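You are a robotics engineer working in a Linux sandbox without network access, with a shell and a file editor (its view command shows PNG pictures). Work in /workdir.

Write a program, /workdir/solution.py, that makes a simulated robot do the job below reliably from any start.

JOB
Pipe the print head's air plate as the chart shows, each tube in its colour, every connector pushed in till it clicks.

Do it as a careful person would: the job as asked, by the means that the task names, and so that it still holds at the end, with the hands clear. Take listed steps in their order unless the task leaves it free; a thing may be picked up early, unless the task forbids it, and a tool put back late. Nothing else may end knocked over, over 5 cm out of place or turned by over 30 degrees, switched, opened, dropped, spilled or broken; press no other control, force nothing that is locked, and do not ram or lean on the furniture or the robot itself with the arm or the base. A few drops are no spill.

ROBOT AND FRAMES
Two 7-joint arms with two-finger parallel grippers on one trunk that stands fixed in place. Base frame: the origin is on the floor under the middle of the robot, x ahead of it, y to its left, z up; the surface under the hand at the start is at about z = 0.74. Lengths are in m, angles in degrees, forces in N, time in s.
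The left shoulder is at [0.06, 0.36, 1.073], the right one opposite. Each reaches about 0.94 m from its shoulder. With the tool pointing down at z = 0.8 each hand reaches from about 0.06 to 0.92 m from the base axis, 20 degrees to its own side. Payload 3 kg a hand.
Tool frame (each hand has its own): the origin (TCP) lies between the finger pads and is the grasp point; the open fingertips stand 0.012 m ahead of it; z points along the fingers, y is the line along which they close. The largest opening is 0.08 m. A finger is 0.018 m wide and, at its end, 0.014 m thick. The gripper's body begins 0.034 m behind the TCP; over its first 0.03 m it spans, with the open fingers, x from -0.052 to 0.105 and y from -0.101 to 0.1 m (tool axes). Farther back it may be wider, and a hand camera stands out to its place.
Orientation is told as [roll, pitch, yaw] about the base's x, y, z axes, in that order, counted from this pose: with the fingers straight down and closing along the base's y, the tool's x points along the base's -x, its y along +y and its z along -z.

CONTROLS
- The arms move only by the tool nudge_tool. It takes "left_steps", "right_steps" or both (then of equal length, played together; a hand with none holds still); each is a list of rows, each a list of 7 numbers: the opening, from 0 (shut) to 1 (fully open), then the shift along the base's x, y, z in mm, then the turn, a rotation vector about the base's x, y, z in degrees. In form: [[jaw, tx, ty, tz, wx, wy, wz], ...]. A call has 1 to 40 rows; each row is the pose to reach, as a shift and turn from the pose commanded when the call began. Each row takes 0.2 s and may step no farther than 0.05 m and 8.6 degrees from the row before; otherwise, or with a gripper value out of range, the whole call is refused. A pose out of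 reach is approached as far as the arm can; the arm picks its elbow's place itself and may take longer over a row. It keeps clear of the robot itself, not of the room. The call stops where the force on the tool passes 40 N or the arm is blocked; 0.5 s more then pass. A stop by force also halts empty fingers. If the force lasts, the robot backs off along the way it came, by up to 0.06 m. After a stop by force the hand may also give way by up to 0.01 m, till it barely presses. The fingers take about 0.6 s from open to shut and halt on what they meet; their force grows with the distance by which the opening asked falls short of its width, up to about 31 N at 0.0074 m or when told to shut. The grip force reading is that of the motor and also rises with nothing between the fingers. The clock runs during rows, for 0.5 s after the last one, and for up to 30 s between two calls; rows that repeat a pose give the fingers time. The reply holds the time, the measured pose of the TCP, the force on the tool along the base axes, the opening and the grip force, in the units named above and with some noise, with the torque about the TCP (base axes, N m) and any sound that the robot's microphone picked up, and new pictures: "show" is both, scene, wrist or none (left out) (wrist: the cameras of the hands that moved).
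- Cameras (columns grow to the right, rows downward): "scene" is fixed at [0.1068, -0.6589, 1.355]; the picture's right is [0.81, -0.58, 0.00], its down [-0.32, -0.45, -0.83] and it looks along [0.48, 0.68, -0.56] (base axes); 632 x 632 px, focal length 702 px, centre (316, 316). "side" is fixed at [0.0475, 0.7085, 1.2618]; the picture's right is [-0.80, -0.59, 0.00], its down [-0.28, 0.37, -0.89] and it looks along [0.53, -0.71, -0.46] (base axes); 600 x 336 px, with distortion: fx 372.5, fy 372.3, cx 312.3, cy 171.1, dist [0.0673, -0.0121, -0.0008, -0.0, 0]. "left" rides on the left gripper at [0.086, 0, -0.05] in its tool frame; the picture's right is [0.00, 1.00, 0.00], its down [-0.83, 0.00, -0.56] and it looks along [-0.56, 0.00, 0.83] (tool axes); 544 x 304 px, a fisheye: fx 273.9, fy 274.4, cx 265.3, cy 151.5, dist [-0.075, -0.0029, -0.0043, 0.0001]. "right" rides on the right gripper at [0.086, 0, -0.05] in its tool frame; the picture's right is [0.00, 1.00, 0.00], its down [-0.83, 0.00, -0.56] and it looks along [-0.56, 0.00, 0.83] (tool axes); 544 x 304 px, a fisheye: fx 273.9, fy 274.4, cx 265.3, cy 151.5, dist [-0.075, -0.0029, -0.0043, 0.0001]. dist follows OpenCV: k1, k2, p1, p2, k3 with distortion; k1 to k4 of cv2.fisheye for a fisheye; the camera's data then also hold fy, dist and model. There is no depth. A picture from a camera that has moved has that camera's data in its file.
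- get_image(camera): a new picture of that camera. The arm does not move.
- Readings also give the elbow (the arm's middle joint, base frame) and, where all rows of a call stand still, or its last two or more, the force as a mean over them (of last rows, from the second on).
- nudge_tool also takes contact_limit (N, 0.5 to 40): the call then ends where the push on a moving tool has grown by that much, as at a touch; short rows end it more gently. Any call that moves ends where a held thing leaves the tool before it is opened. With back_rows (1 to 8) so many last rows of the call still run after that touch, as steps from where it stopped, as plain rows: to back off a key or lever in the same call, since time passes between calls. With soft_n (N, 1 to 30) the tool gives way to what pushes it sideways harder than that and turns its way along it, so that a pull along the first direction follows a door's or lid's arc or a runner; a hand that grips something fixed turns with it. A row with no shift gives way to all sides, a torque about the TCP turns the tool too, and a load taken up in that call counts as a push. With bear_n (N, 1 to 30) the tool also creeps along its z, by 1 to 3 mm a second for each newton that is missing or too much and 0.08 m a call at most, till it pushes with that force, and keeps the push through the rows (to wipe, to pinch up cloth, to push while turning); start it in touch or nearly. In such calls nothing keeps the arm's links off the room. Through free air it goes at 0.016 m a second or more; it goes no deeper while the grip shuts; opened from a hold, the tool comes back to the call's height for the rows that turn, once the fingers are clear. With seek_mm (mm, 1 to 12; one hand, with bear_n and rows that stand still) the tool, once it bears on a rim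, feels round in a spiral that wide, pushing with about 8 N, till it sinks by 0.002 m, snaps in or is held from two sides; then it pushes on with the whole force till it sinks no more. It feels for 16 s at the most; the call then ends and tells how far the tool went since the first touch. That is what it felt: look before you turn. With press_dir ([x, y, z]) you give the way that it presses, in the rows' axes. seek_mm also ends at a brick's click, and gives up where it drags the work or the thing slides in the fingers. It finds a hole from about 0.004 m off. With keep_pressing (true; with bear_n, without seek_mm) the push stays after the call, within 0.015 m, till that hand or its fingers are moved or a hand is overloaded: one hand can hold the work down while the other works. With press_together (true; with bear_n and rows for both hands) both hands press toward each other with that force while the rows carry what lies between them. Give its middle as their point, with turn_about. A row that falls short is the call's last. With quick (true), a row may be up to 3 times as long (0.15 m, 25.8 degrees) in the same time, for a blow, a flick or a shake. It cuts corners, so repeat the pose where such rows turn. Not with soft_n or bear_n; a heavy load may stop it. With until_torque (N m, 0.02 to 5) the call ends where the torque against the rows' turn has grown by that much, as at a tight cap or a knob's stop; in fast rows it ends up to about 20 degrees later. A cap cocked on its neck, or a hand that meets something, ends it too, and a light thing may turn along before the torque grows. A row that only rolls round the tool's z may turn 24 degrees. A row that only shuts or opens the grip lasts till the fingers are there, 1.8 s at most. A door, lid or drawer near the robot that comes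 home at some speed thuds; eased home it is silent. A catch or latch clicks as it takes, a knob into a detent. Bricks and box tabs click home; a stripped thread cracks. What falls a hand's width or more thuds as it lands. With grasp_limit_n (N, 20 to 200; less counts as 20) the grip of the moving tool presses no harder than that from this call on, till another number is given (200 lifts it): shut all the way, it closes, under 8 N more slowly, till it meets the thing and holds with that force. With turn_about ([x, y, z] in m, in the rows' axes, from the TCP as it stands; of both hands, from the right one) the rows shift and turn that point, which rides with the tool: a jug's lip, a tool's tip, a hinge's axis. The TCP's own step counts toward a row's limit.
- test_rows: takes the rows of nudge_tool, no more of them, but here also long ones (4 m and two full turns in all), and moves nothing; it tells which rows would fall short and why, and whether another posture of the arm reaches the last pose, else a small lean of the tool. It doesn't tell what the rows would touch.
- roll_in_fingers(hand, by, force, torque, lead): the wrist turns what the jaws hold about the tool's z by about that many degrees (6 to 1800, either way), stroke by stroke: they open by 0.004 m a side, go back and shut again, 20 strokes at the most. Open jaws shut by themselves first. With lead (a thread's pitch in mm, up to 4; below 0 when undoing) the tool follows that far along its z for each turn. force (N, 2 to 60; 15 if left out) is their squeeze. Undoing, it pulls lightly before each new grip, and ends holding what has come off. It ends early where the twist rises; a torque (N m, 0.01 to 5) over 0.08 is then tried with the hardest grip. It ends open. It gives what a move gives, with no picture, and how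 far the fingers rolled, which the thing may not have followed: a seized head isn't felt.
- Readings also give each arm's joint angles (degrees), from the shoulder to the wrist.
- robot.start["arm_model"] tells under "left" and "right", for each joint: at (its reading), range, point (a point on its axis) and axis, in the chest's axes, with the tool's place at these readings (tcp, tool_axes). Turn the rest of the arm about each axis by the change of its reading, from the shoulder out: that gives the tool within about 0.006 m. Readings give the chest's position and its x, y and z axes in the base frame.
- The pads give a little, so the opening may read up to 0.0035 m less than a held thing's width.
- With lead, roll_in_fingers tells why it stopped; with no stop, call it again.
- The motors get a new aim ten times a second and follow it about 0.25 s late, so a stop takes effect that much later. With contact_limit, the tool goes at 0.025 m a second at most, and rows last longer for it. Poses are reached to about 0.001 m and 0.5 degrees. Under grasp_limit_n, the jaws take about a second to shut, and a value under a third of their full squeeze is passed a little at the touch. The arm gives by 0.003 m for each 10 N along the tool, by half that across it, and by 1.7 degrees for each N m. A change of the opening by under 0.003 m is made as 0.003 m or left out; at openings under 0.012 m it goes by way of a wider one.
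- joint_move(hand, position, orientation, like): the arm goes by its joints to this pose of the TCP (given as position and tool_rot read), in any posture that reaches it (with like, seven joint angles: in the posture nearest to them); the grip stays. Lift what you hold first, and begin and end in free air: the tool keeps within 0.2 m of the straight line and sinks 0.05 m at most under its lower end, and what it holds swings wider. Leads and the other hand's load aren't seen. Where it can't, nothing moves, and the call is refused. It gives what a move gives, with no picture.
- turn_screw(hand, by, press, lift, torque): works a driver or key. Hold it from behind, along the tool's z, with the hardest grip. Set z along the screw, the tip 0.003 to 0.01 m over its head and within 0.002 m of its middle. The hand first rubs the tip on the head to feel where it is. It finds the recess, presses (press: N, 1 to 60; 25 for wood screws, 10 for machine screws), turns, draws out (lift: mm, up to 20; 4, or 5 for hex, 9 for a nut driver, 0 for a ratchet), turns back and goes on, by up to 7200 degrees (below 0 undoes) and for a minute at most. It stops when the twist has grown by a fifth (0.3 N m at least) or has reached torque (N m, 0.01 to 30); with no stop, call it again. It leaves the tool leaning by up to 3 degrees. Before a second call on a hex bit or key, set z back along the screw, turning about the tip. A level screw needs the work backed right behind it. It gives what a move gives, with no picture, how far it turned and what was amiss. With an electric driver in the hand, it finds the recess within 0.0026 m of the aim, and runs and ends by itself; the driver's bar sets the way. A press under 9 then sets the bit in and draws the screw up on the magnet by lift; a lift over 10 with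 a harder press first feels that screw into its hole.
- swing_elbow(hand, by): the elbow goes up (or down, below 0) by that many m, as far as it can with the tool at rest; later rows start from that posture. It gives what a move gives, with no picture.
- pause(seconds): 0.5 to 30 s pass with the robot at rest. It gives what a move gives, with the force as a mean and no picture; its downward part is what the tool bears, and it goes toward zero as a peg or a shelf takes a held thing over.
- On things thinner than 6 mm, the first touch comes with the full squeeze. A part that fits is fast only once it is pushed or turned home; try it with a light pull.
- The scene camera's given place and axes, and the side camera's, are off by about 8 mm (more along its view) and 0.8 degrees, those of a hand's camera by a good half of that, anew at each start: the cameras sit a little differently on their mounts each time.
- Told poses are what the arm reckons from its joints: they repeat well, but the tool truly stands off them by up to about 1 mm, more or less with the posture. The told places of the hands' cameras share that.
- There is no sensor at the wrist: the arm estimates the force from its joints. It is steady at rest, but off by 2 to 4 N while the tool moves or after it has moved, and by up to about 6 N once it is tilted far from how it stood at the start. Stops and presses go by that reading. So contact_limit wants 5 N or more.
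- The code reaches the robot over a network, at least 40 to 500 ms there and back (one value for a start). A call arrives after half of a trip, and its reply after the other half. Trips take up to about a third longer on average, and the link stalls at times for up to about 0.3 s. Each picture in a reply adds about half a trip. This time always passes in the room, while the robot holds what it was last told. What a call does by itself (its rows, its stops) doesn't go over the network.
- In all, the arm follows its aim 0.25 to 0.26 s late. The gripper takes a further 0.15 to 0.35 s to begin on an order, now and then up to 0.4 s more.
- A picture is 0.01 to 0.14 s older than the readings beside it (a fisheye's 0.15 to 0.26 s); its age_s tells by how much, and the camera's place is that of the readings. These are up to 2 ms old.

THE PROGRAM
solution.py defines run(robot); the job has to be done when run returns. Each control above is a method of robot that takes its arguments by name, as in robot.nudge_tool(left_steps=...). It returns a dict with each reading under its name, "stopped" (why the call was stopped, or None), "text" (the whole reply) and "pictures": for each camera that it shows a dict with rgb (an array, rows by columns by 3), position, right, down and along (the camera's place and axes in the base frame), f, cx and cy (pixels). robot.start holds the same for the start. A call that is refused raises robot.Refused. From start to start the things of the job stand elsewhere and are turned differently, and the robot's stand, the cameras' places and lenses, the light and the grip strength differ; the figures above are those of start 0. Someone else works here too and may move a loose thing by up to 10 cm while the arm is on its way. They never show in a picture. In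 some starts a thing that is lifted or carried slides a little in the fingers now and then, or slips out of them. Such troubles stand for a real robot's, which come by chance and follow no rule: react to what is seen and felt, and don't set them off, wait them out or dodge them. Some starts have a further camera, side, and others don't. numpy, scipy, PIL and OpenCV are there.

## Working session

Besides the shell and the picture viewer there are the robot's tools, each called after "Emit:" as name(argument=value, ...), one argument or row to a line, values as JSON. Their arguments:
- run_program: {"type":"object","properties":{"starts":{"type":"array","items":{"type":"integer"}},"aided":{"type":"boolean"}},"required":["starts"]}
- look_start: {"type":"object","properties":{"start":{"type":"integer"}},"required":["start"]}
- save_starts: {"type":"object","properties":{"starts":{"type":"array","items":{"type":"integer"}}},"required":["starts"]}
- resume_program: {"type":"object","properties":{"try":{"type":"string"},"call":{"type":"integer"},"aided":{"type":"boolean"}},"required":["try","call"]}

Start 0 reads:
clock: 0.0
left_position: [0.5599, 0.4122, 1.0769]
left_tool_rot: [0.0, 0.0, 0.0]
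left_ft_force: [0.0, 0.0, 0.0]
left_ft_torque: [0.0, 0.0, 0.0]
left_opening: 0.08
left_grasp_force: 0.1
left_joint angles: [-3.8, -7.9, -2.1, 126.8, -0.3, 61.1, -5.7]
left_elbow: [0.0979, 0.3662, 1.3969]
right_position: [0.665, -0.1706, 1.1069]
right_tool_rot: [0.0, 0.0, -0.1]
right_ft_force: [0.0, 0.0, 0.0]
right_ft_torque: [0.0, 0.0, 0.0]
right_opening: 0.08
right_grasp_force: 0.0
right_joint angles: [13.6, 13.9, 4.2, 95.0, -1.1, 71.1, 18.1]
right_elbow: [0.2101, -0.317, 1.3599]
chest position: [-0.0001, 0.0, 1.073]
chest axes: [[1.0, -0.0002, 0.0], [0.0002, 1.0, 0.0], [0.0, 0.0, 1.0]]
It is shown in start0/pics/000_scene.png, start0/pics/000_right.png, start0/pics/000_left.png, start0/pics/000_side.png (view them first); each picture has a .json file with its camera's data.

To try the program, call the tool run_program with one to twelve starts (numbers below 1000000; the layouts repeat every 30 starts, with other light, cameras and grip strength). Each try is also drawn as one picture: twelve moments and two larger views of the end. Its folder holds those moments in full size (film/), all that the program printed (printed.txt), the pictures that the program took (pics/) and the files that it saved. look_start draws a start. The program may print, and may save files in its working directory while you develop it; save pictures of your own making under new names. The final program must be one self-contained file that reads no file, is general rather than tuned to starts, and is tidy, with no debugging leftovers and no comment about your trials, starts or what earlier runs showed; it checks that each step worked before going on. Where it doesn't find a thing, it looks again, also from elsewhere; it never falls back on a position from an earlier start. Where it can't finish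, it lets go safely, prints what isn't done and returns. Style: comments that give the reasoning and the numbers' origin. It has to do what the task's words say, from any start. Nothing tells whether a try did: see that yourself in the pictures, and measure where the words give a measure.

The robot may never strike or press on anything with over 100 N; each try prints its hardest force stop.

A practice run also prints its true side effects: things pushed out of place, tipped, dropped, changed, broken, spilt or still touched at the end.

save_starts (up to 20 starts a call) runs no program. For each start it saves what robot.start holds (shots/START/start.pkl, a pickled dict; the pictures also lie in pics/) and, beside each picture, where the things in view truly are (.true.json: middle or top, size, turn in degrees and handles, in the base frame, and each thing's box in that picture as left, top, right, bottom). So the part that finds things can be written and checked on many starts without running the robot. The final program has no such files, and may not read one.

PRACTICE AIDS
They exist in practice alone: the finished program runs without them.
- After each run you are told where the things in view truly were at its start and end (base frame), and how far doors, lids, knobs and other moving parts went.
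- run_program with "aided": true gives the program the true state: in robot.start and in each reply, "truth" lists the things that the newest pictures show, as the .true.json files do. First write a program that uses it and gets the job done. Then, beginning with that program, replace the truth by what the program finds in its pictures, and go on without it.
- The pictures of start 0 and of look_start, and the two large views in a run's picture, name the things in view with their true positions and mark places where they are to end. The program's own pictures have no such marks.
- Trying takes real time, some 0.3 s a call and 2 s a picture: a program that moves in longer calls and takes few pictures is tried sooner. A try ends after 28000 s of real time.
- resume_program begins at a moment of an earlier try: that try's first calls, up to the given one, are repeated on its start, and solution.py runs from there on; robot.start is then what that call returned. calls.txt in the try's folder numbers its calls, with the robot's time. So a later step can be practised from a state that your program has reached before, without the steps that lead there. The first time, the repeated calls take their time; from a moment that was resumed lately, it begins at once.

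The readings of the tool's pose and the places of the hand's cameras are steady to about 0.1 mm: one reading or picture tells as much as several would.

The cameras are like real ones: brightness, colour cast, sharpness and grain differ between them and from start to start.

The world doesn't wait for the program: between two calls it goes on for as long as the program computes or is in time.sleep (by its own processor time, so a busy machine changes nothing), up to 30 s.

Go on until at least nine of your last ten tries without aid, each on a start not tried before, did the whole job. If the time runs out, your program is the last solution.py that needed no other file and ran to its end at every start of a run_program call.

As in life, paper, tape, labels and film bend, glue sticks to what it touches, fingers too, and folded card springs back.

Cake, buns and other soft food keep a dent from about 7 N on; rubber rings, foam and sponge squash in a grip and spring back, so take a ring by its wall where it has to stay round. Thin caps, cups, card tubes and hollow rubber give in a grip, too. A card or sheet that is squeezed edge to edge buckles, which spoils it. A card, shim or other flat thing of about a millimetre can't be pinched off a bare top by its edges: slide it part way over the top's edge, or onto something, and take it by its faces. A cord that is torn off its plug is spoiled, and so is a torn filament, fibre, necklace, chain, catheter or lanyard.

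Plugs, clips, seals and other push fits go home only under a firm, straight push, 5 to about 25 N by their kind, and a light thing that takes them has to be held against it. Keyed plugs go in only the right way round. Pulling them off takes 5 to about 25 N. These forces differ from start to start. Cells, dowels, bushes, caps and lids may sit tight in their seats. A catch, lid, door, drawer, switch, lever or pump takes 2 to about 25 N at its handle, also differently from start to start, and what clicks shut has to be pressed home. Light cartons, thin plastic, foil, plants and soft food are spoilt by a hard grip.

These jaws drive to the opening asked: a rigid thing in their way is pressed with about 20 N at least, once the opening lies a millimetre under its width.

```bash
cd /workdir; ls -laR . | head -50; cat start0/pics/*.json; nproc; free -g; python3 -V; pip list 2>/dev/null
```

```text
.:
total 16
drwxr-xr-x  4 agent agent 4096 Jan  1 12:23 .
drwxr-xr-x 22 root  root  4096 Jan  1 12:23 ..
drwxr-xr-x  2 agent agent 4096 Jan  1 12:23 pics
drwxr-xr-x  3 agent agent 4096 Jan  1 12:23 start0

./pics:
total 8
drwxr-xr-x 2 agent agent 4096 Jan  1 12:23 .
drwxr-xr-x 4 agent agent 4096 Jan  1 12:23 ..

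./start0:
total 12
drwxr-xr-x 3 agent agent 4096 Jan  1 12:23 .
drwxr-xr-x 4 agent agent 4096 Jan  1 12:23 ..
drwxr-xr-x 2 agent agent 4096 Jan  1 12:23 pics

./start0/pics:
total 1440
drwxr-xr-x 2 agent agent   4096 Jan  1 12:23 .
drwxr-xr-x 3 agent agent   4096 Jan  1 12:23 ..
-rw-r--r-- 1 agent agent    270 Jan  1  1970 000_left.json
-rw-r--r-- 1 agent agent 231892 Jan  1  1970 000_left.png
-rw-r--r-- 1 agent agent    268 Jan  1  1970 000_right.json
-rw-r--r-- 1 agent agent 244381 Jan  1  1970 000_right.png
-rw-r--r-- 1 agent agent    198 Jan  1  1970 000_scene.json
-rw-r--r-- 1 agent agent 633631 Jan  1  1970 000_scene.png
-rw-r--r-- 1 agent agent    276 Jan  1  1970 000_side.json
-rw-r--r-- 1 agent agent 333020 Jan  1  1970 000_side.png
{"position": [0.4726, 0.4131, 1.1272], "right": [-0.0002, 1.0, -0.0003], "down": [0.8259, 0.0003, 0.5639], "along": [0.5639, -0.0, -0.8259], "f": 273.9, "cx": 265.3, "cy": 151.5, "fy": 274.4, "dist": [-0.075, -0.0029, -0.0043, 0.0001], "model": "fisheye", "age_s": 0.21}{"position": [0.579, -0.1719, 1.1577], "right": [0.0005, 1.0, 0.0], "down": [0.826, -0.0004, 0.5638], "along": [0.5638, -0.0003, -0.826], "f": 273.9, "cx": 265.3, "cy": 151.5, "fy": 274.4, "dist": [-0.075, -0.0029, -0.0043, 0.0001], "model": "fisheye", "age_s": 0.217}{"position": [0.1068, -0.6589, 1.355], "right": [0.8128, -0.5826, 0.0], "down": [-0.3236, -0.4515, -0.8316], "along": [0.4844, 0.6759, -0.5554], "f": 702.0, "cx": 316.0, "cy": 316.0, "age_s": 0.075}{"position": [0.0475, 0.7085, 1.2618], "right": [-0.8039, -0.5948, 0.0], "down": [-0.2763, 0.3734, -0.8855], "along": [0.5267, -0.7119, -0.4646], "f": 372.5, "cx": 312.3, "cy": 171.1, "fy": 372.3, "dist": [0.0673, -0.0121, -0.0008, -0.0, 0], "model": "radial", "age_s": 0.088}2
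               total        used        free      shared  buff/cache   available
Mem:               3           0           3           0           0           3
Swap:              0           0           0
Python 3.13.15
```

View /workdir/start0/pics/000_scene.png

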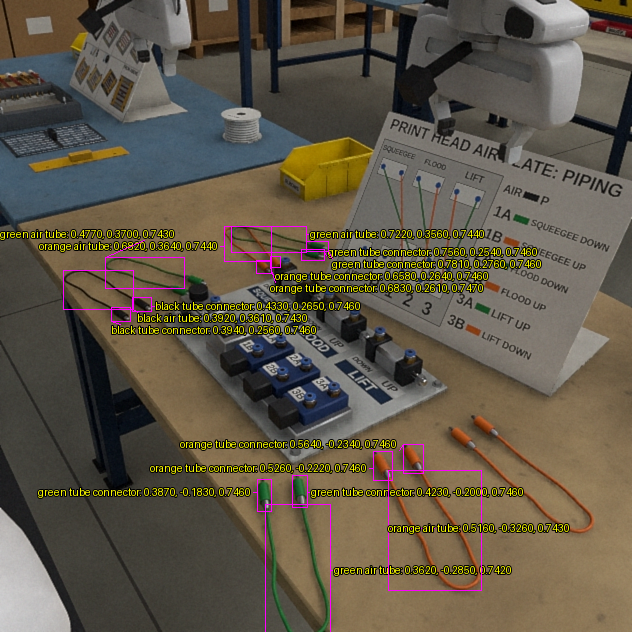

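View /workdir/start0/pics/000_right.png

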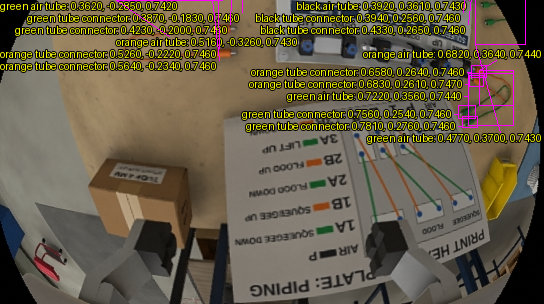

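View /workdir/start0/pics/000_left.png

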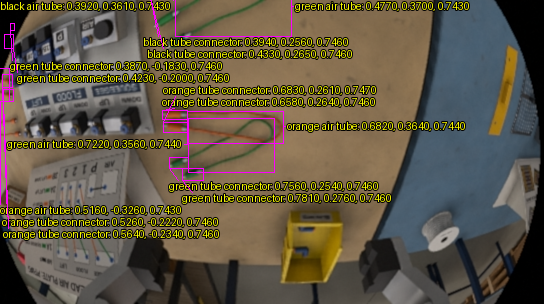

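View /workdir/start0/pics/000_side.png

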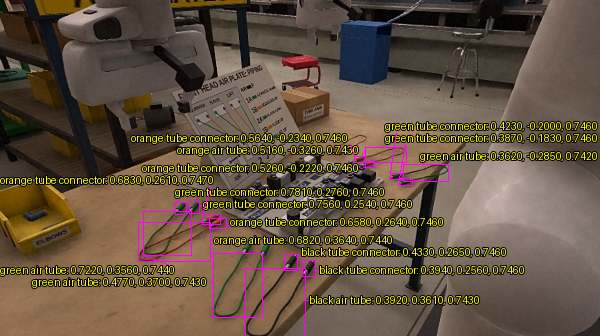

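Emit:
save_starts(
  starts=[0,1,2,3,4,5,6,7,8,9,10,11,12,13,14,15,16,17,18,19],
)

```text
shots/0: start.pkl, pics/000_scene.true.json, pics/000_right.true.json, pics/000_left.true.json, pics/000_side.true.json
shots/1: start.pkl, pics/000_scene.true.json, pics/000_right.true.json, pics/000_left.true.json, pics/000_side.true.json
shots/2: start.pkl, pics/000_scene.true.json, pics/000_right.true.json, pics/000_left.true.json, pics/000_side.true.json
shots/3: start.pkl, pics/000_scene.true.json, pics/000_right.true.json, pics/000_left.true.json, pics/000_side.true.json
shots/4: start.pkl, pics/000_scene.true.json, pics/000_right.true.json, pics/000_left.true.json, pics/000_side.true.json
shots/5: start.pkl, pics/000_scene.true.json, pics/000_right.true.json, pics/000_left.true.json, pics/000_side.true.json
shots/6: start.pkl, pics/000_scene.true.json, pics/000_right.true.json, pics/000_left.true.json, pics/000_side.true.json
shots/7: start.pkl, pics/000_scene.true.json, pics/000_right.true.json, pics/000_left.true.json, pics/000_side.true.json
shots/8: start.pkl, pics/000_scene.true.json, pics/000_right.true.json, pics/000_left.true.json, pics/000_side.true.json
shots/9: start.pkl, pics/000_scene.true.json, pics/000_right.true.json, pics/000_left.true.json, pics/000_side.true.json
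shots/10: start.pkl, pics/000_scene.true.json, pics/000_right.true.json, pics/000_left.true.json, pics/000_side.true.json
shots/11: start.pkl, pics/000_scene.true.json, pics/000_right.true.json, pics/000_left.true.json, pics/000_side.true.json
shots/12: start.pkl, pics/000_scene.true.json, pics/000_right.true.json, pics/000_left.true.json, pics/000_side.true.json
shots/13: start.pkl, pics/000_scene.true.json, pics/000_right.true.json, pics/000_left.true.json, pics/000_side.true.json
shots/14: start.pkl, pics/000_scene.true.json, pics/000_right.true.json, pics/000_left.true.json, pics/000_side.true.json
shots/15: start.pkl, pics/000_scene.true.json, pics/000_right.true.json, pics/000_left.true.json, pics/000_side.true.json
shots/16: start.pkl, pics/000_scene.true.json, pics/000_right.true.json, pics/000_left.true.json, pics/000_side.true.json
shots/17: start.pkl, pics/000_scene.true.json, pics/000_right.true.json, pics/000_left.true.json, pics/000_side.true.json
shots/18: start.pkl, pics/000_scene.true.json, pics/000_right.true.json, pics/000_left.true.json, pics/000_side.true.json
shots/19: start.pkl, pics/000_scene.true.json, pics/000_right.true.json, pics/000_left.true.json, pics/000_side.true.json
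```

```bash
cd /workdir; ls -R shots/0 shots/1; python3 -c "
import pickle, json
s=pickle.load(open('shots/0/start.pkl','rb'))
for k,v in s.items():
    if k=='pictures':
        for c,p in v.items(): print(c,{a:(b if a!='rgb' else b.shape) for a,b in p.items()})
    else: print(k,v)
for c in ['scene','left','right','side']:
    print(c)
    j=json.load(open(f'shots/0/pics/000_{c}.true.json'))
    if isinstance(j,list):
        for t in j: print(t)
    else: print(j)
"; python3 -c "
import cv2, scipy, numpy, PIL; print(cv2.__version__, scipy.__version__, numpy.__version__, PIL.__version__)"; python3 -c "import torch" ; python3 -c "import sklearn"; python3 -c "import matplotlib"; which gcc g++ cc
```

```text
shots/0:
pics
start.pkl

shots/0/pics:
000_left.json
000_left.png
000_left.true.json
000_right.json
000_right.png
000_right.true.json
000_scene.json
000_scene.png
000_scene.true.json
000_side.json
000_side.png
000_side.true.json

shots/1:
pics
start.pkl

shots/1/pics:
000_left.json
000_left.png
000_left.true.json
000_right.json
000_right.png
000_right.true.json
000_scene.json
000_scene.png
000_scene.true.json
000_side.json
000_side.png
000_side.true.json
stopped None
text clock: 0.0
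left_position: [0.5599, 0.4122, 1.0769]
left_tool_rot: [0.0, 0.0, 0.0]
left_ft_force: [0.0, 0.0, 0.0]
left_ft_torque: [0.0, 0.0, 0.0]
left_opening: 0.08
left_grasp_force: 0.1
left_joint angles: [-3.8, -7.9, -2.1, 126.8, -0.3, 61.1, -5.7]
left_elbow: [0.0979, 0.3662, 1.3969]
right_position: [0.665, -0.1706, 1.1069]
right_tool_rot: [0.0, 0.0, -0.1]
right_ft_force: [0.0, 0.0, 0.0]
right_ft_torque: [0.0, 0.0, 0.0]
right_opening: 0.08
right_grasp_force: 0.0
right_joint angles: [13.6, 13.9, 4.2, 95.0, -1.1, 71.1, 18.1]
right_elbow: [0.2101, -0.317, 1.3599]
chest position: [-0.0001, 0.0, 1.073]
chest axes: [[1.0, -0.0002, 0.0], [0.0002, 1.0, 0.0], [0.0, 0.0, 1.0]]
clock 0.0
left_position [0.5599, 0.4122, 1.0769]
left_tool_rot [0.0, 0.0, 0.0]
left_ft_force [0.0, 0.0, 0.0]
left_ft_torque [0.0, 0.0, 0.0]
left_opening 0.08
left_grasp_force 0.1
left_joint angles [-3.8, -7.9, -2.1, 126.8, -0.3, 61.1, -5.7]
left_elbow [0.0979, 0.3662, 1.3969]
right_position [0.665, -0.1706, 1.1069]
right_tool_rot [0.0, 0.0, -0.1]
right_ft_force [0.0, 0.0, 0.0]
right_ft_torque [0.0, 0.0, 0.0]
right_opening 0.08
right_grasp_force 0.0
right_joint angles [13.6, 13.9, 4.2, 95.0, -1.1, 71.1, 18.1]
right_elbow [0.2101, -0.317, 1.3599]
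chest position [-0.0001, 0.0, 1.073]
chest axes [[1.0, -0.0002, 0.0], [0.0002, 1.0, 0.0], [0.0, 0.0, 1.0]]
scene {'position': array([ 0.1068, -0.6589,  1.355 ]), 'right': array([ 0.8128, -0.5826,  0.    ]), 'down': array([-0.3236, -0.4515, -0.8316]), 'along': array([ 0.4844,  0.6759, -0.5554]), 'f': 702.0, 'cx': 316.0, 'cy': 316.0, 'age_s': 0.075, 'rgb': (632, 632, 3)}
right {'position': array([ 0.579 , -0.1719,  1.1577]), 'right': array([5.e-04, 1.e+00, 0.e+00]), 'down': array([ 8.260e-01, -4.000e-04,  5.638e-01]), 'along': array([ 5.638e-01, -3.000e-04, -8.260e-01]), 'f': 273.9, 'cx': 265.3, 'cy': 151.5, 'fy': 274.4, 'dist': array([-0.075 , -0.0029, -0.0043,  0.0001]), 'model': 'fisheye', 'age_s': 0.217, 'rgb': (304, 544, 3)}
left {'position': array([0.4726, 0.4131, 1.1272]), 'right': array([-2.e-04,  1.e+00, -3.e-04]), 'down': array([8.259e-01, 3.000e-04, 5.639e-01]), 'along': array([ 0.5639, -0.    , -0.8259]), 'f': 273.9, 'cx': 265.3, 'cy': 151.5, 'fy': 274.4, 'dist': array([-0.075 , -0.0029, -0.0043,  0.0001]), 'model': 'fisheye', 'age_s': 0.21, 'rgb': (304, 544, 3)}
side {'position': array([0.0475, 0.7085, 1.2618]), 'right': array([-0.8039, -0.5948,  0.    ]), 'down': array([-0.2763,  0.3734, -0.8855]), 'along': array([ 0.5267, -0.7119, -0.4646]), 'f': 372.5, 'cx': 312.3, 'cy': 171.1, 'fy': 372.3, 'dist': array([ 0.0673, -0.0121, -0.0008, -0.    ,  0.    ]), 'model': 'radial', 'age_s': 0.088, 'rgb': (336, 600, 3)}
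arm_model {'left': {'at': [-3.75, -7.9, -2.14, 126.78, -0.34, 61.11, -5.72], 'range': [[-164.0, 164.0], [-99.0, 99.0], [-164.0, 164.0], [6.0, 174.0], [-164.0, 164.0], [-33.0, 179.0], [-209.0, 119.0]], 'point': [[0.06, 0.36, 0.0], [0.06, 0.36, 0.0], [0.0167, 0.3572, 0.313], [0.098, 0.3656, 0.3243], [0.4721, 0.4035, 0.211], [0.4721, 0.4035, 0.211], [0.5597, 0.4123, 0.104]], 'axis': [[0.0, 0.0, -1.0], [-0.0655, 0.9979, 0.0], [0.1371, 0.009, -0.9905], [-0.1024, 0.9947, -0.0051], [-0.8712, -0.0872, 0.4831], [-0.0996, 0.995, 0.0], [-0.0001, 0.0, 1.0]], 'slides': [False, False, False, False, False, False, False], 'tcp': [0.5597, 0.4123, 0.004], 'tool_axes': [[-1.0, 0.0001, -0.0001], [0.0001, 1.0, 0.0], [0.0001, 0.0, -1.0]]}, 'right': {'at': [13.61, 13.92, 4.25, 94.98, -1.08, 71.15, 18.13], 'range': [[-164.0, 164.0], [-99.0, 99.0], [-164.0, 164.0], [6.0, 174.0], [-164.0, 164.0], [-33.0, 179.0], [-209.0, 119.0]], 'point': [[0.06, -0.36, 0.0], [0.06, -0.36, 0.0], [0.1339, -0.3421, 0.3067], [0.21, -0.3174, 0.2869], [0.5813, -0.1978, 0.2409], [0.5813, -0.1978, 0.2409], [0.665, -0.1705, 0.1339]], 'axis': [[0.0, 0.0, 1.0], [-0.2353, 0.9719, 0.0], [0.2337, 0.0566, 0.9707], [-0.3045, 0.9523, 0.0178], [0.8996, 0.2937, -0.3231], [-0.3104, 0.9506, 0.0], [0.0, 0.0, -1.0]], 'slides': [False, False, False, False, False, False, False], 'tcp': [0.665, -0.1705, 0.0339], 'tool_axes': [[-1.0, 0.0008, -0.0001], [0.0008, 1.0, 0.0], [0.0, 0.0, -1.0]]}}
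scene
{'time_s': 0.0, 'things': [{'name': 'black air tube', 'centre': [0.392, 0.361, 0.743], 'corners': [[0.428, 0.285, 0.746], [0.391, 0.431, 0.742], [0.361, 0.423, 0.742], [0.389, 0.277, 0.746]], 'top_z': 0.746, 'box': [63, 270, 133, 309]}, {'name': 'black tube connector', 'centre': [0.394, 0.256, 0.746], 'size': [0.013, 0.013, 0.046], 'yaw': 31.0, 'tilt': 90, 'foot_top_z': [0.74, 0.753], 'box': [111, 307, 130, 321]}, {'name': 'black tube connector', 'centre': [0.433, 0.265, 0.746], 'size': [0.013, 0.013, 0.046], 'yaw': -178.0, 'tilt': 90, 'foot_top_z': [0.74, 0.753], 'box': [132, 297, 151, 311]}, {'name': 'green air tube', 'centre': [0.722, 0.356, 0.744], 'corners': [[0.773, 0.295, 0.746], [0.701, 0.421, 0.747], [0.673, 0.402, 0.743], [0.747, 0.272, 0.746]], 'top_z': 0.747, 'box': [231, 226, 306, 252]}, {'name': 'green tube connector', 'centre': [0.756, 0.254, 0.746], 'size': [0.013, 0.013, 0.046], 'yaw': -155.0, 'tilt': 90, 'foot_top_z': [0.739, 0.754], 'box': [301, 249, 324, 260]}, {'name': 'green tube connector', 'centre': [0.781, 0.276, 0.746], 'size': [0.013, 0.013, 0.046], 'yaw': -157.0, 'tilt': 90, 'foot_top_z': [0.739, 0.754], 'box': [306, 241, 328, 251]}, {'name': 'orange air tube', 'centre': [0.682, 0.364, 0.744], 'corners': [[0.71, 0.423, 0.742], [0.678, 0.432, 0.742], [0.659, 0.284, 0.746], [0.686, 0.282, 0.747]], 'top_z': 0.747, 'box': [224, 226, 271, 261]}, {'name': 'orange tube connector', 'centre': [0.658, 0.264, 0.746], 'size': [0.013, 0.013, 0.046], 'yaw': 174.0, 'tilt': 90, 'foot_top_z': [0.74, 0.753], 'box': [256, 260, 271, 273]}, {'name': 'orange tube connector', 'centre': [0.683, 0.261, 0.747], 'size': [0.013, 0.013, 0.046], 'yaw': -153.0, 'tilt': 90, 'foot_top_z': [0.74, 0.753], 'box': [270, 256, 280, 267]}, {'name': 'green air tube', 'centre':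 [0.362, -0.285, 0.742], 'corners': [[0.414, -0.218, 0.746], [0.378, -0.202, 0.746], [0.322, -0.341, 0.738], [0.35, -0.352, 0.742]], 'top_z': 0.746, 'box': [265, 504, 330, 632]}, {'name': 'green tube connector', 'centre': [0.387, -0.183, 0.746], 'size': [0.013, 0.013, 0.046], 'yaw': -24.0, 'tilt': 90, 'foot_top_z': [0.739, 0.754], 'box': [257, 479, 271, 511]}, {'name': 'green tube connector', 'centre': [0.423, -0.2, 0.746], 'size': [0.013, 0.013, 0.046], 'yaw': -24.0, 'tilt': 90, 'foot_top_z': [0.739, 0.754], 'box': [292, 475, 307, 507]}, {'name': 'orange air tube', 'centre': [0.516, -0.326, 0.743], 'corners': [[0.558, -0.254, 0.746], [0.52, -0.242, 0.746], [0.483, -0.39, 0.742], [0.51, -0.396, 0.742]], 'top_z': 0.746, 'box': [388, 470, 481, 590]}, {'name': 'orange tube connector', 'centre': [0.526, -0.222, 0.746], 'size': [0.013, 0.013, 0.046], 'yaw': 87.0, 'tilt': 90, 'foot_top_z': [0.74, 0.753], 'box': [373, 451, 392, 480]}, {'name': 'orange tube connector', 'centre': [0.564, -0.234, 0.746], 'size': [0.013, 0.013, 0.046], 'yaw': 2.0, 'tilt': 90, 'foot_top_z': [0.74, 0.753], 'box': [403, 444, 423, 473]}, {'name': 'green air tube', 'centre': [0.477, 0.37, 0.743], 'corners': [[0.529, 0.304, 0.746], [0.461, 0.438, 0.742], [0.434, 0.424, 0.742], [0.493, 0.287, 0.746]], 'top_z': 0.746, 'box': [105, 257, 184, 288]}]}
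left
{'time_s': 0.0, 'things': [{'name': 'black air tube', 'centre': [0.392, 0.361, 0.743], 'corners': [[0.428, 0.285, 0.746], [0.391, 0.431, 0.742], [0.361, 0.423, 0.742], [0.389, 0.277, 0.746]], 'top_z': 0.746, 'box': [164, -78, 286, -26]}, {'name': 'black tube connector', 'centre': [0.394, 0.256, 0.746], 'size': [0.013, 0.013, 0.046], 'yaw': 31.0, 'tilt': 90, 'foot_top_z': [0.74, 0.753], 'box': [143, -53, 174, -36]}, {'name': 'black tube connector', 'centre': [0.433, 0.265, 0.746], 'size': [0.013, 0.013, 0.046], 'yaw': -178.0, 'tilt': 90, 'foot_top_z': [0.74, 0.753], 'box': [147, -32, 179, -15]}, {'name': 'green air tube', 'centre': [0.722, 0.356, 0.744], 'corners': [[0.773, 0.295, 0.746], [0.701, 0.421, 0.747], [0.673, 0.402, 0.743], [0.747, 0.272, 0.746]], 'top_z': 0.747, 'box': [188, 118, 274, 172]}, {'name': 'green tube connector', 'centre': [0.756, 0.254, 0.746], 'size': [0.013, 0.013, 0.046], 'yaw': -155.0, 'tilt': 90, 'foot_top_z': [0.739, 0.754], 'box': [169, 157, 188, 168]}, {'name': 'green tube connector', 'centre': [0.781, 0.276, 0.746], 'size': [0.013, 0.013, 0.046], 'yaw': -157.0, 'tilt': 90, 'foot_top_z': [0.739, 0.754], 'box': [182, 168, 203, 180]}, {'name': 'orange air tube', 'centre': [0.682, 0.364, 0.744], 'corners': [[0.71, 0.423, 0.742], [0.678, 0.432, 0.742], [0.659, 0.284, 0.746], [0.686, 0.282, 0.747]], 'top_z': 0.747, 'box': [187, 111, 283, 143]}, {'name': 'orange tube connector', 'centre': [0.658, 0.264, 0.746], 'size': [0.013, 0.013, 0.046], 'yaw': 174.0, 'tilt': 90, 'foot_top_z': [0.74, 0.753], 'box': [162, 110, 187, 119]}, {'name': 'orange tube connector', 'centre': [0.683, 0.261, 0.747], 'size': [0.013, 0.013, 0.046], 'yaw': -153.0, 'tilt': 90, 'foot_top_z': [0.74, 0.753], 'box': [163, 122, 188, 132]}, {'name': 'green air tube', 'centre':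 [0.362, -0.285, 0.742], 'corners': [[0.414, -0.218, 0.746], [0.378, -0.202, 0.746], [0.322, -0.341, 0.738], [0.35, -0.352, 0.742]], 'top_z': 0.746}, {'name': 'green tube connector', 'centre': [0.387, -0.183, 0.746], 'size': [0.013, 0.013, 0.046], 'yaw': -24.0, 'tilt': 90, 'foot_top_z': [0.739, 0.754], 'box': [10, 23, 14, 30]}, {'name': 'green tube connector', 'centre': [0.423, -0.2, 0.746], 'size': [0.013, 0.013, 0.046], 'yaw': -24.0, 'tilt': 90, 'foot_top_z': [0.739, 0.754], 'box': [4, 34, 13, 48]}, {'name': 'orange air tube', 'centre': [0.516, -0.326, 0.743], 'corners': [[0.558, -0.254, 0.746], [0.52, -0.242, 0.746], [0.483, -0.39, 0.742], [0.51, -0.396, 0.742]], 'top_z': 0.746, 'box': [-8, 68, 9, 101]}, {'name': 'orange tube connector', 'centre': [0.526, -0.222, 0.746], 'size': [0.013, 0.013, 0.046], 'yaw': 87.0, 'tilt': 90, 'foot_top_z': [0.74, 0.753], 'box': [2, 74, 12, 87]}, {'name': 'orange tube connector', 'centre': [0.564, -0.234, 0.746], 'size': [0.013, 0.013, 0.046], 'yaw': 2.0, 'tilt': 90, 'foot_top_z': [0.74, 0.753], 'box': [3, 89, 13, 101]}, {'name': 'green air tube', 'centre': [0.477, 0.37, 0.743], 'corners': [[0.529, 0.304, 0.746], [0.461, 0.438, 0.742], [0.434, 0.424, 0.742], [0.493, 0.287, 0.746]], 'top_z': 0.746, 'box': [175, -35, 291, 36]}]}
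right
{'time_s': 0.0, 'things': [{'name': 'black air tube', 'centre': [0.392, 0.361, 0.743], 'corners': [[0.428, 0.285, 0.746], [0.391, 0.431, 0.742], [0.361, 0.423, 0.742], [0.389, 0.277, 0.746]], 'top_z': 0.746, 'box': [473, -46, 505, -6]}, {'name': 'black tube connector', 'centre': [0.394, 0.256, 0.746], 'size': [0.013, 0.013, 0.046], 'yaw': 31.0, 'tilt': 90, 'foot_top_z': [0.74, 0.753], 'box': [467, -50, 490, -27]}, {'name': 'black tube connector', 'centre': [0.433, 0.265, 0.746], 'size': [0.013, 0.013, 0.046], 'yaw': -178.0, 'tilt': 90, 'foot_top_z': [0.74, 0.753], 'box': [472, -34, 493, -12]}, {'name': 'green air tube', 'centre': [0.722, 0.356, 0.744], 'corners': [[0.773, 0.295, 0.746], [0.701, 0.421, 0.747], [0.673, 0.402, 0.743], [0.747, 0.272, 0.746]], 'top_z': 0.747, 'box': [468, 73, 513, 125]}, {'name': 'green tube connector', 'centre': [0.756, 0.254, 0.746], 'size': [0.013, 0.013, 0.046], 'yaw': -155.0, 'tilt': 90, 'foot_top_z': [0.739, 0.754], 'box': [458, 105, 475, 118]}, {'name': 'green tube connector', 'centre': [0.781, 0.276, 0.746], 'size': [0.013, 0.013, 0.046], 'yaw': -157.0, 'tilt': 90, 'foot_top_z': [0.739, 0.754], 'box': [462, 116, 477, 127]}, {'name': 'orange air tube', 'centre': [0.682, 0.364, 0.744], 'corners': [[0.71, 0.423, 0.742], [0.678, 0.432, 0.742], [0.659, 0.284, 0.746], [0.686, 0.282, 0.747]], 'top_z': 0.747, 'box': [479, 70, 513, 105]}, {'name': 'orange tube connector', 'centre': [0.658, 0.264, 0.746], 'size': [0.013, 0.013, 0.046], 'yaw': 174.0, 'tilt': 90, 'foot_top_z': [0.74, 0.753], 'box': [471, 65, 486, 77]}, {'name': 'orange tube connector', 'centre': [0.683, 0.261, 0.747], 'size': [0.013, 0.013, 0.046], 'yaw': -153.0, 'tilt': 90, 'foot_top_z': [0.74, 0.753], 'box': [469, 75, 483, 86]}, {'name': 'green air tube', 'centre': [0.362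, -0.285, 0.742], 'corners': [[0.414, -0.218, 0.746], [0.378, -0.202, 0.746], [0.322, -0.341, 0.738], [0.35, -0.352, 0.742]], 'top_z': 0.746, 'box': [136, -125, 250, -74]}, {'name': 'green tube connector', 'centre': [0.387, -0.183, 0.746], 'size': [0.013, 0.013, 0.046], 'yaw': -24.0, 'tilt': 90, 'foot_top_z': [0.739, 0.754], 'box': [246, -112, 275, -102]}, {'name': 'green tube connector', 'centre': [0.423, -0.2, 0.746], 'size': [0.013, 0.013, 0.046], 'yaw': -24.0, 'tilt': 90, 'foot_top_z': [0.739, 0.754], 'box': [234, -98, 264, -86]}, {'name': 'orange air tube', 'centre': [0.516, -0.326, 0.743], 'corners': [[0.558, -0.254, 0.746], [0.52, -0.242, 0.746], [0.483, -0.39, 0.742], [0.51, -0.396, 0.742]], 'top_z': 0.746, 'box': [116, -63, 222, 0]}, {'name': 'orange tube connector', 'centre': [0.526, -0.222, 0.746], 'size': [0.013, 0.013, 0.046], 'yaw': 87.0, 'tilt': 90, 'foot_top_z': [0.74, 0.753], 'box': [217, -45, 250, -33]}, {'name': 'orange tube connector', 'centre': [0.564, -0.234, 0.746], 'size': [0.013, 0.013, 0.046], 'yaw': 2.0, 'tilt': 90, 'foot_top_z': [0.74, 0.753], 'box': [211, -23, 241, -10]}, {'name': 'green air tube', 'centre': [0.477, 0.37, 0.743], 'corners': [[0.529, 0.304, 0.746], [0.461, 0.438, 0.742], [0.434, 0.424, 0.742], [0.493, 0.287, 0.746]], 'top_z': 0.746, 'box': [475, -24, 525, 44]}]}
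side
{'time_s': 0.0, 'things': [{'name': 'black air tube', 'centre': [0.392, 0.361, 0.743], 'corners': [[0.428, 0.285, 0.746], [0.391, 0.431, 0.742], [0.361, 0.423, 0.742], [0.389, 0.277, 0.746]], 'top_z': 0.746, 'box': [245, 268, 305, 338]}, {'name': 'black tube connector', 'centre': [0.394, 0.256, 0.746], 'size': [0.013, 0.013, 0.046], 'yaw': 31.0, 'tilt': 90, 'foot_top_z': [0.74, 0.753], 'box': [302, 260, 315, 276]}, {'name': 'black tube connector', 'centre': [0.433, 0.265, 0.746], 'size': [0.013, 0.013, 0.046], 'yaw': -178.0, 'tilt': 90, 'foot_top_z': [0.74, 0.753], 'box': [284, 254, 297, 270]}, {'name': 'green air tube', 'centre': [0.722, 0.356, 0.744], 'corners': [[0.773, 0.295, 0.746], [0.701, 0.421, 0.747], [0.673, 0.402, 0.743], [0.747, 0.272, 0.746]], 'top_z': 0.747, 'box': [143, 211, 191, 255]}, {'name': 'green tube connector', 'centre': [0.756, 0.254, 0.746], 'size': [0.013, 0.013, 0.046], 'yaw': -155.0, 'tilt': 90, 'foot_top_z': [0.739, 0.754], 'box': [189, 201, 199, 213]}, {'name': 'green tube connector', 'centre': [0.781, 0.276, 0.746], 'size': [0.013, 0.013, 0.046], 'yaw': -157.0, 'tilt': 90, 'foot_top_z': [0.739, 0.754], 'box': [175, 202, 186, 214]}, {'name': 'orange air tube', 'centre': [0.682, 0.364, 0.744], 'corners': [[0.71, 0.423, 0.742], [0.678, 0.432, 0.742], [0.659, 0.284, 0.746], [0.686, 0.282, 0.747]], 'top_z': 0.747, 'box': [138, 222, 210, 261]}, {'name': 'orange tube connector', 'centre': [0.658, 0.264, 0.746], 'size': [0.013, 0.013, 0.046], 'yaw': 174.0, 'tilt': 90, 'foot_top_z': [0.74, 0.753], 'box': [209, 218, 226, 228]}, {'name': 'orange tube connector', 'centre': [0.683, 0.261, 0.747], 'size': [0.013, 0.013, 0.046], 'yaw': -153.0, 'tilt': 90, 'foot_top_z': [0.74, 0.753], 'box': [202, 214, 220, 224]}, {'name': 'green air tube', 'centre':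 [0.362, -0.285, 0.742], 'corners': [[0.414, -0.218, 0.746], [0.378, -0.202, 0.746], [0.322, -0.341, 0.738], [0.35, -0.352, 0.742]], 'top_z': 0.746, 'box': [403, 164, 448, 181]}, {'name': 'green tube connector', 'centre': [0.387, -0.183, 0.746], 'size': [0.013, 0.013, 0.046], 'yaw': -24.0, 'tilt': 90, 'foot_top_z': [0.739, 0.754], 'box': [399, 178, 412, 185]}, {'name': 'green tube connector', 'centre': [0.423, -0.2, 0.746], 'size': [0.013, 0.013, 0.046], 'yaw': -24.0, 'tilt': 90, 'foot_top_z': [0.739, 0.754], 'box': [390, 173, 403, 179]}, {'name': 'orange air tube', 'centre': [0.516, -0.326, 0.743], 'corners': [[0.558, -0.254, 0.746], [0.52, -0.242, 0.746], [0.483, -0.39, 0.742], [0.51, -0.396, 0.742]], 'top_z': 0.746, 'box': [365, 147, 406, 162]}, {'name': 'orange tube connector', 'centre': [0.526, -0.222, 0.746], 'size': [0.013, 0.013, 0.046], 'yaw': 87.0, 'tilt': 90, 'foot_top_z': [0.74, 0.753], 'box': [365, 160, 374, 167]}, {'name': 'orange tube connector', 'centre': [0.564, -0.234, 0.746], 'size': [0.013, 0.013, 0.046], 'yaw': 2.0, 'tilt': 90, 'foot_top_z': [0.74, 0.753], 'box': [354, 156, 365, 162]}, {'name': 'green air tube', 'centre': [0.477, 0.37, 0.743], 'corners': [[0.529, 0.304, 0.746], [0.461, 0.438, 0.742], [0.434, 0.424, 0.742], [0.493, 0.287, 0.746]], 'top_z': 0.746, 'box': [213, 253, 262, 317]}]}
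4.12.0 1.16.1 2.3.5 12.3.0Traceback (most recent call last):
  File "<string>", line 1, in <module>
    import torch
ModuleNotFoundError: No module named 'torch'
Traceback (most recent call last):
  File "<string>", line 1, in <module>
    import sklearn
ModuleNotFoundError: No module named 'sklearn'
Traceback (most recent call last):
  File "<string>", line 1, in <module>
    import matplotlib
ModuleNotFoundError: No module named 'matplotlib'
which: no gcc in (/usr/local/sbin:/usr/local/bin:/usr/sbin:/usr/bin:/sbin:/bin)
which: no g++ in (/usr/local/sbin:/usr/local/bin:/usr/sbin:/usr/bin:/sbin:/bin)
which: no cc in (/usr/local/sbin:/usr/local/bin:/usr/sbin:/usr/bin:/sbin:/bin)
```

```bash
cd /workdir; mkdir -p v; cat > mont.py <<'E'
import sys, pickle, cv2, numpy as np
def load(i): return pickle.load(open(f'shots/{i}/start.pkl','rb'))
def save(n,rgb): cv2.imwrite(n,np.ascontiguousarray(rgb[...,::-1]))
def mont(ims,cols):
    h=max(i.shape[0] for i in ims); w=max(i.shape[1] for i in ims)
    rows=(len(ims)+cols-1)//cols
    M=np.zeros((rows*h,cols*w,3),np.uint8)
    for k,i in enumerate(ims):
        M[k//cols*h:k//cols*h+i.shape[0],k%cols*w:k%cols*w+i.shape[1]]=i
    return M
E
python3 -c "
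from mont import *
s=load(0)
save('v/a.png',cv2.resize(s['pictures']['scene']['rgb'][100:632,60:632],None,fx=2.5,fy=2.5,interpolation=cv2.INTER_CUBIC))
save('v/b.png',mont([load(i)['pictures']['scene']['rgb'] for i in range(1,7)],3))
"
```

```text
(no output)
```

View /workdir/v/a.png

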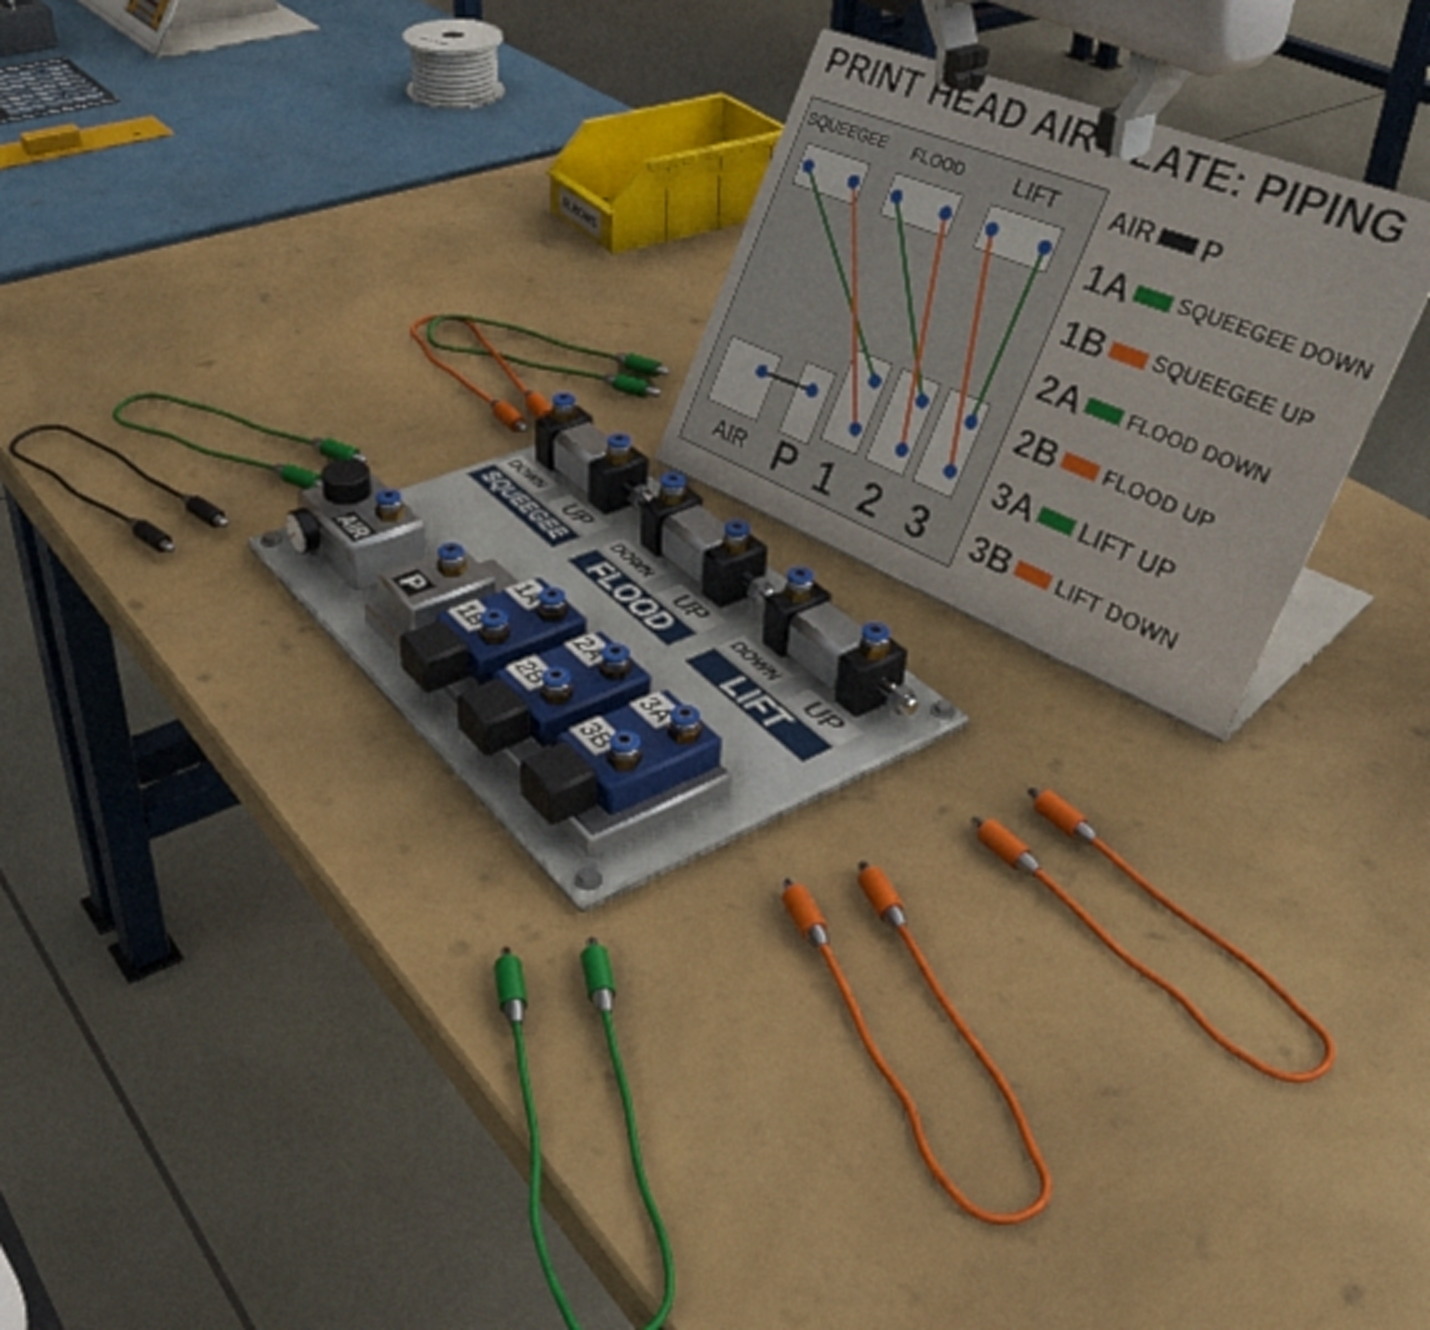

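View /workdir/v/b.png

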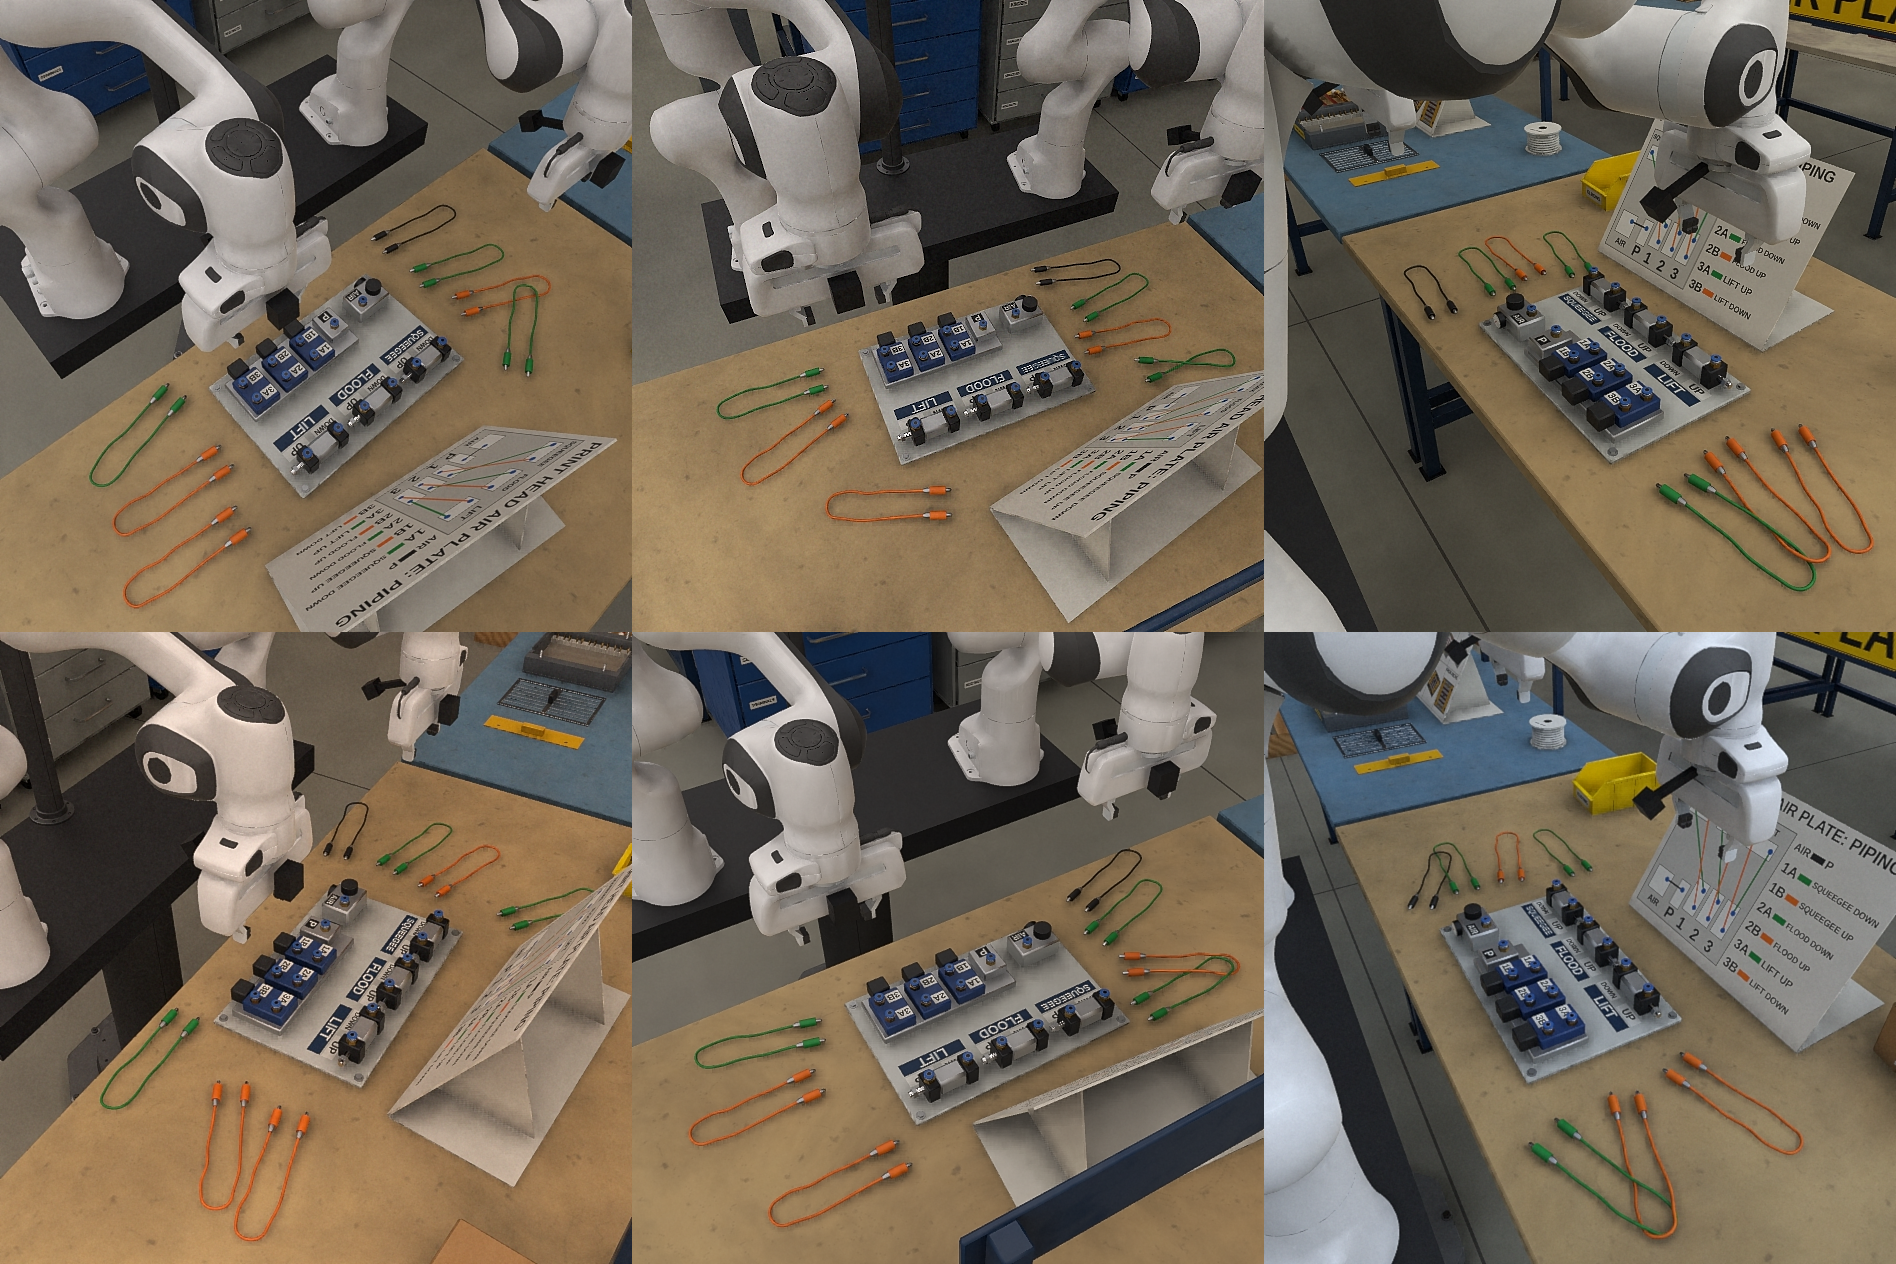

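Emit:
save_starts(
  starts=[20,21,22,23,24,25,26,27,28,29],
)

```text
shots/20: start.pkl, pics/000_scene.true.json, pics/000_right.true.json, pics/000_left.true.json, pics/000_side.true.json
shots/21: start.pkl, pics/000_scene.true.json, pics/000_right.true.json, pics/000_left.true.json, pics/000_side.true.json
shots/22: start.pkl, pics/000_scene.true.json, pics/000_right.true.json, pics/000_left.true.json, pics/000_side.true.json
shots/23: start.pkl, pics/000_scene.true.json, pics/000_right.true.json, pics/000_left.true.json, pics/000_side.true.json
shots/24: start.pkl, pics/000_scene.true.json, pics/000_right.true.json, pics/000_left.true.json, pics/000_side.true.json
shots/25: start.pkl, pics/000_scene.true.json, pics/000_right.true.json, pics/000_left.true.json, pics/000_side.true.json
shots/26: start.pkl, pics/000_scene.true.json, pics/000_right.true.json, pics/000_left.true.json, pics/000_side.true.json
shots/27: start.pkl, pics/000_scene.true.json, pics/000_right.true.json, pics/000_left.true.json, pics/000_side.true.json
shots/28: start.pkl, pics/000_scene.true.json, pics/000_right.true.json, pics/000_left.true.json, pics/000_side.true.json
shots/29: start.pkl, pics/000_scene.true.json, pics/000_right.true.json, pics/000_left.true.json, pics/000_side.true.json
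```

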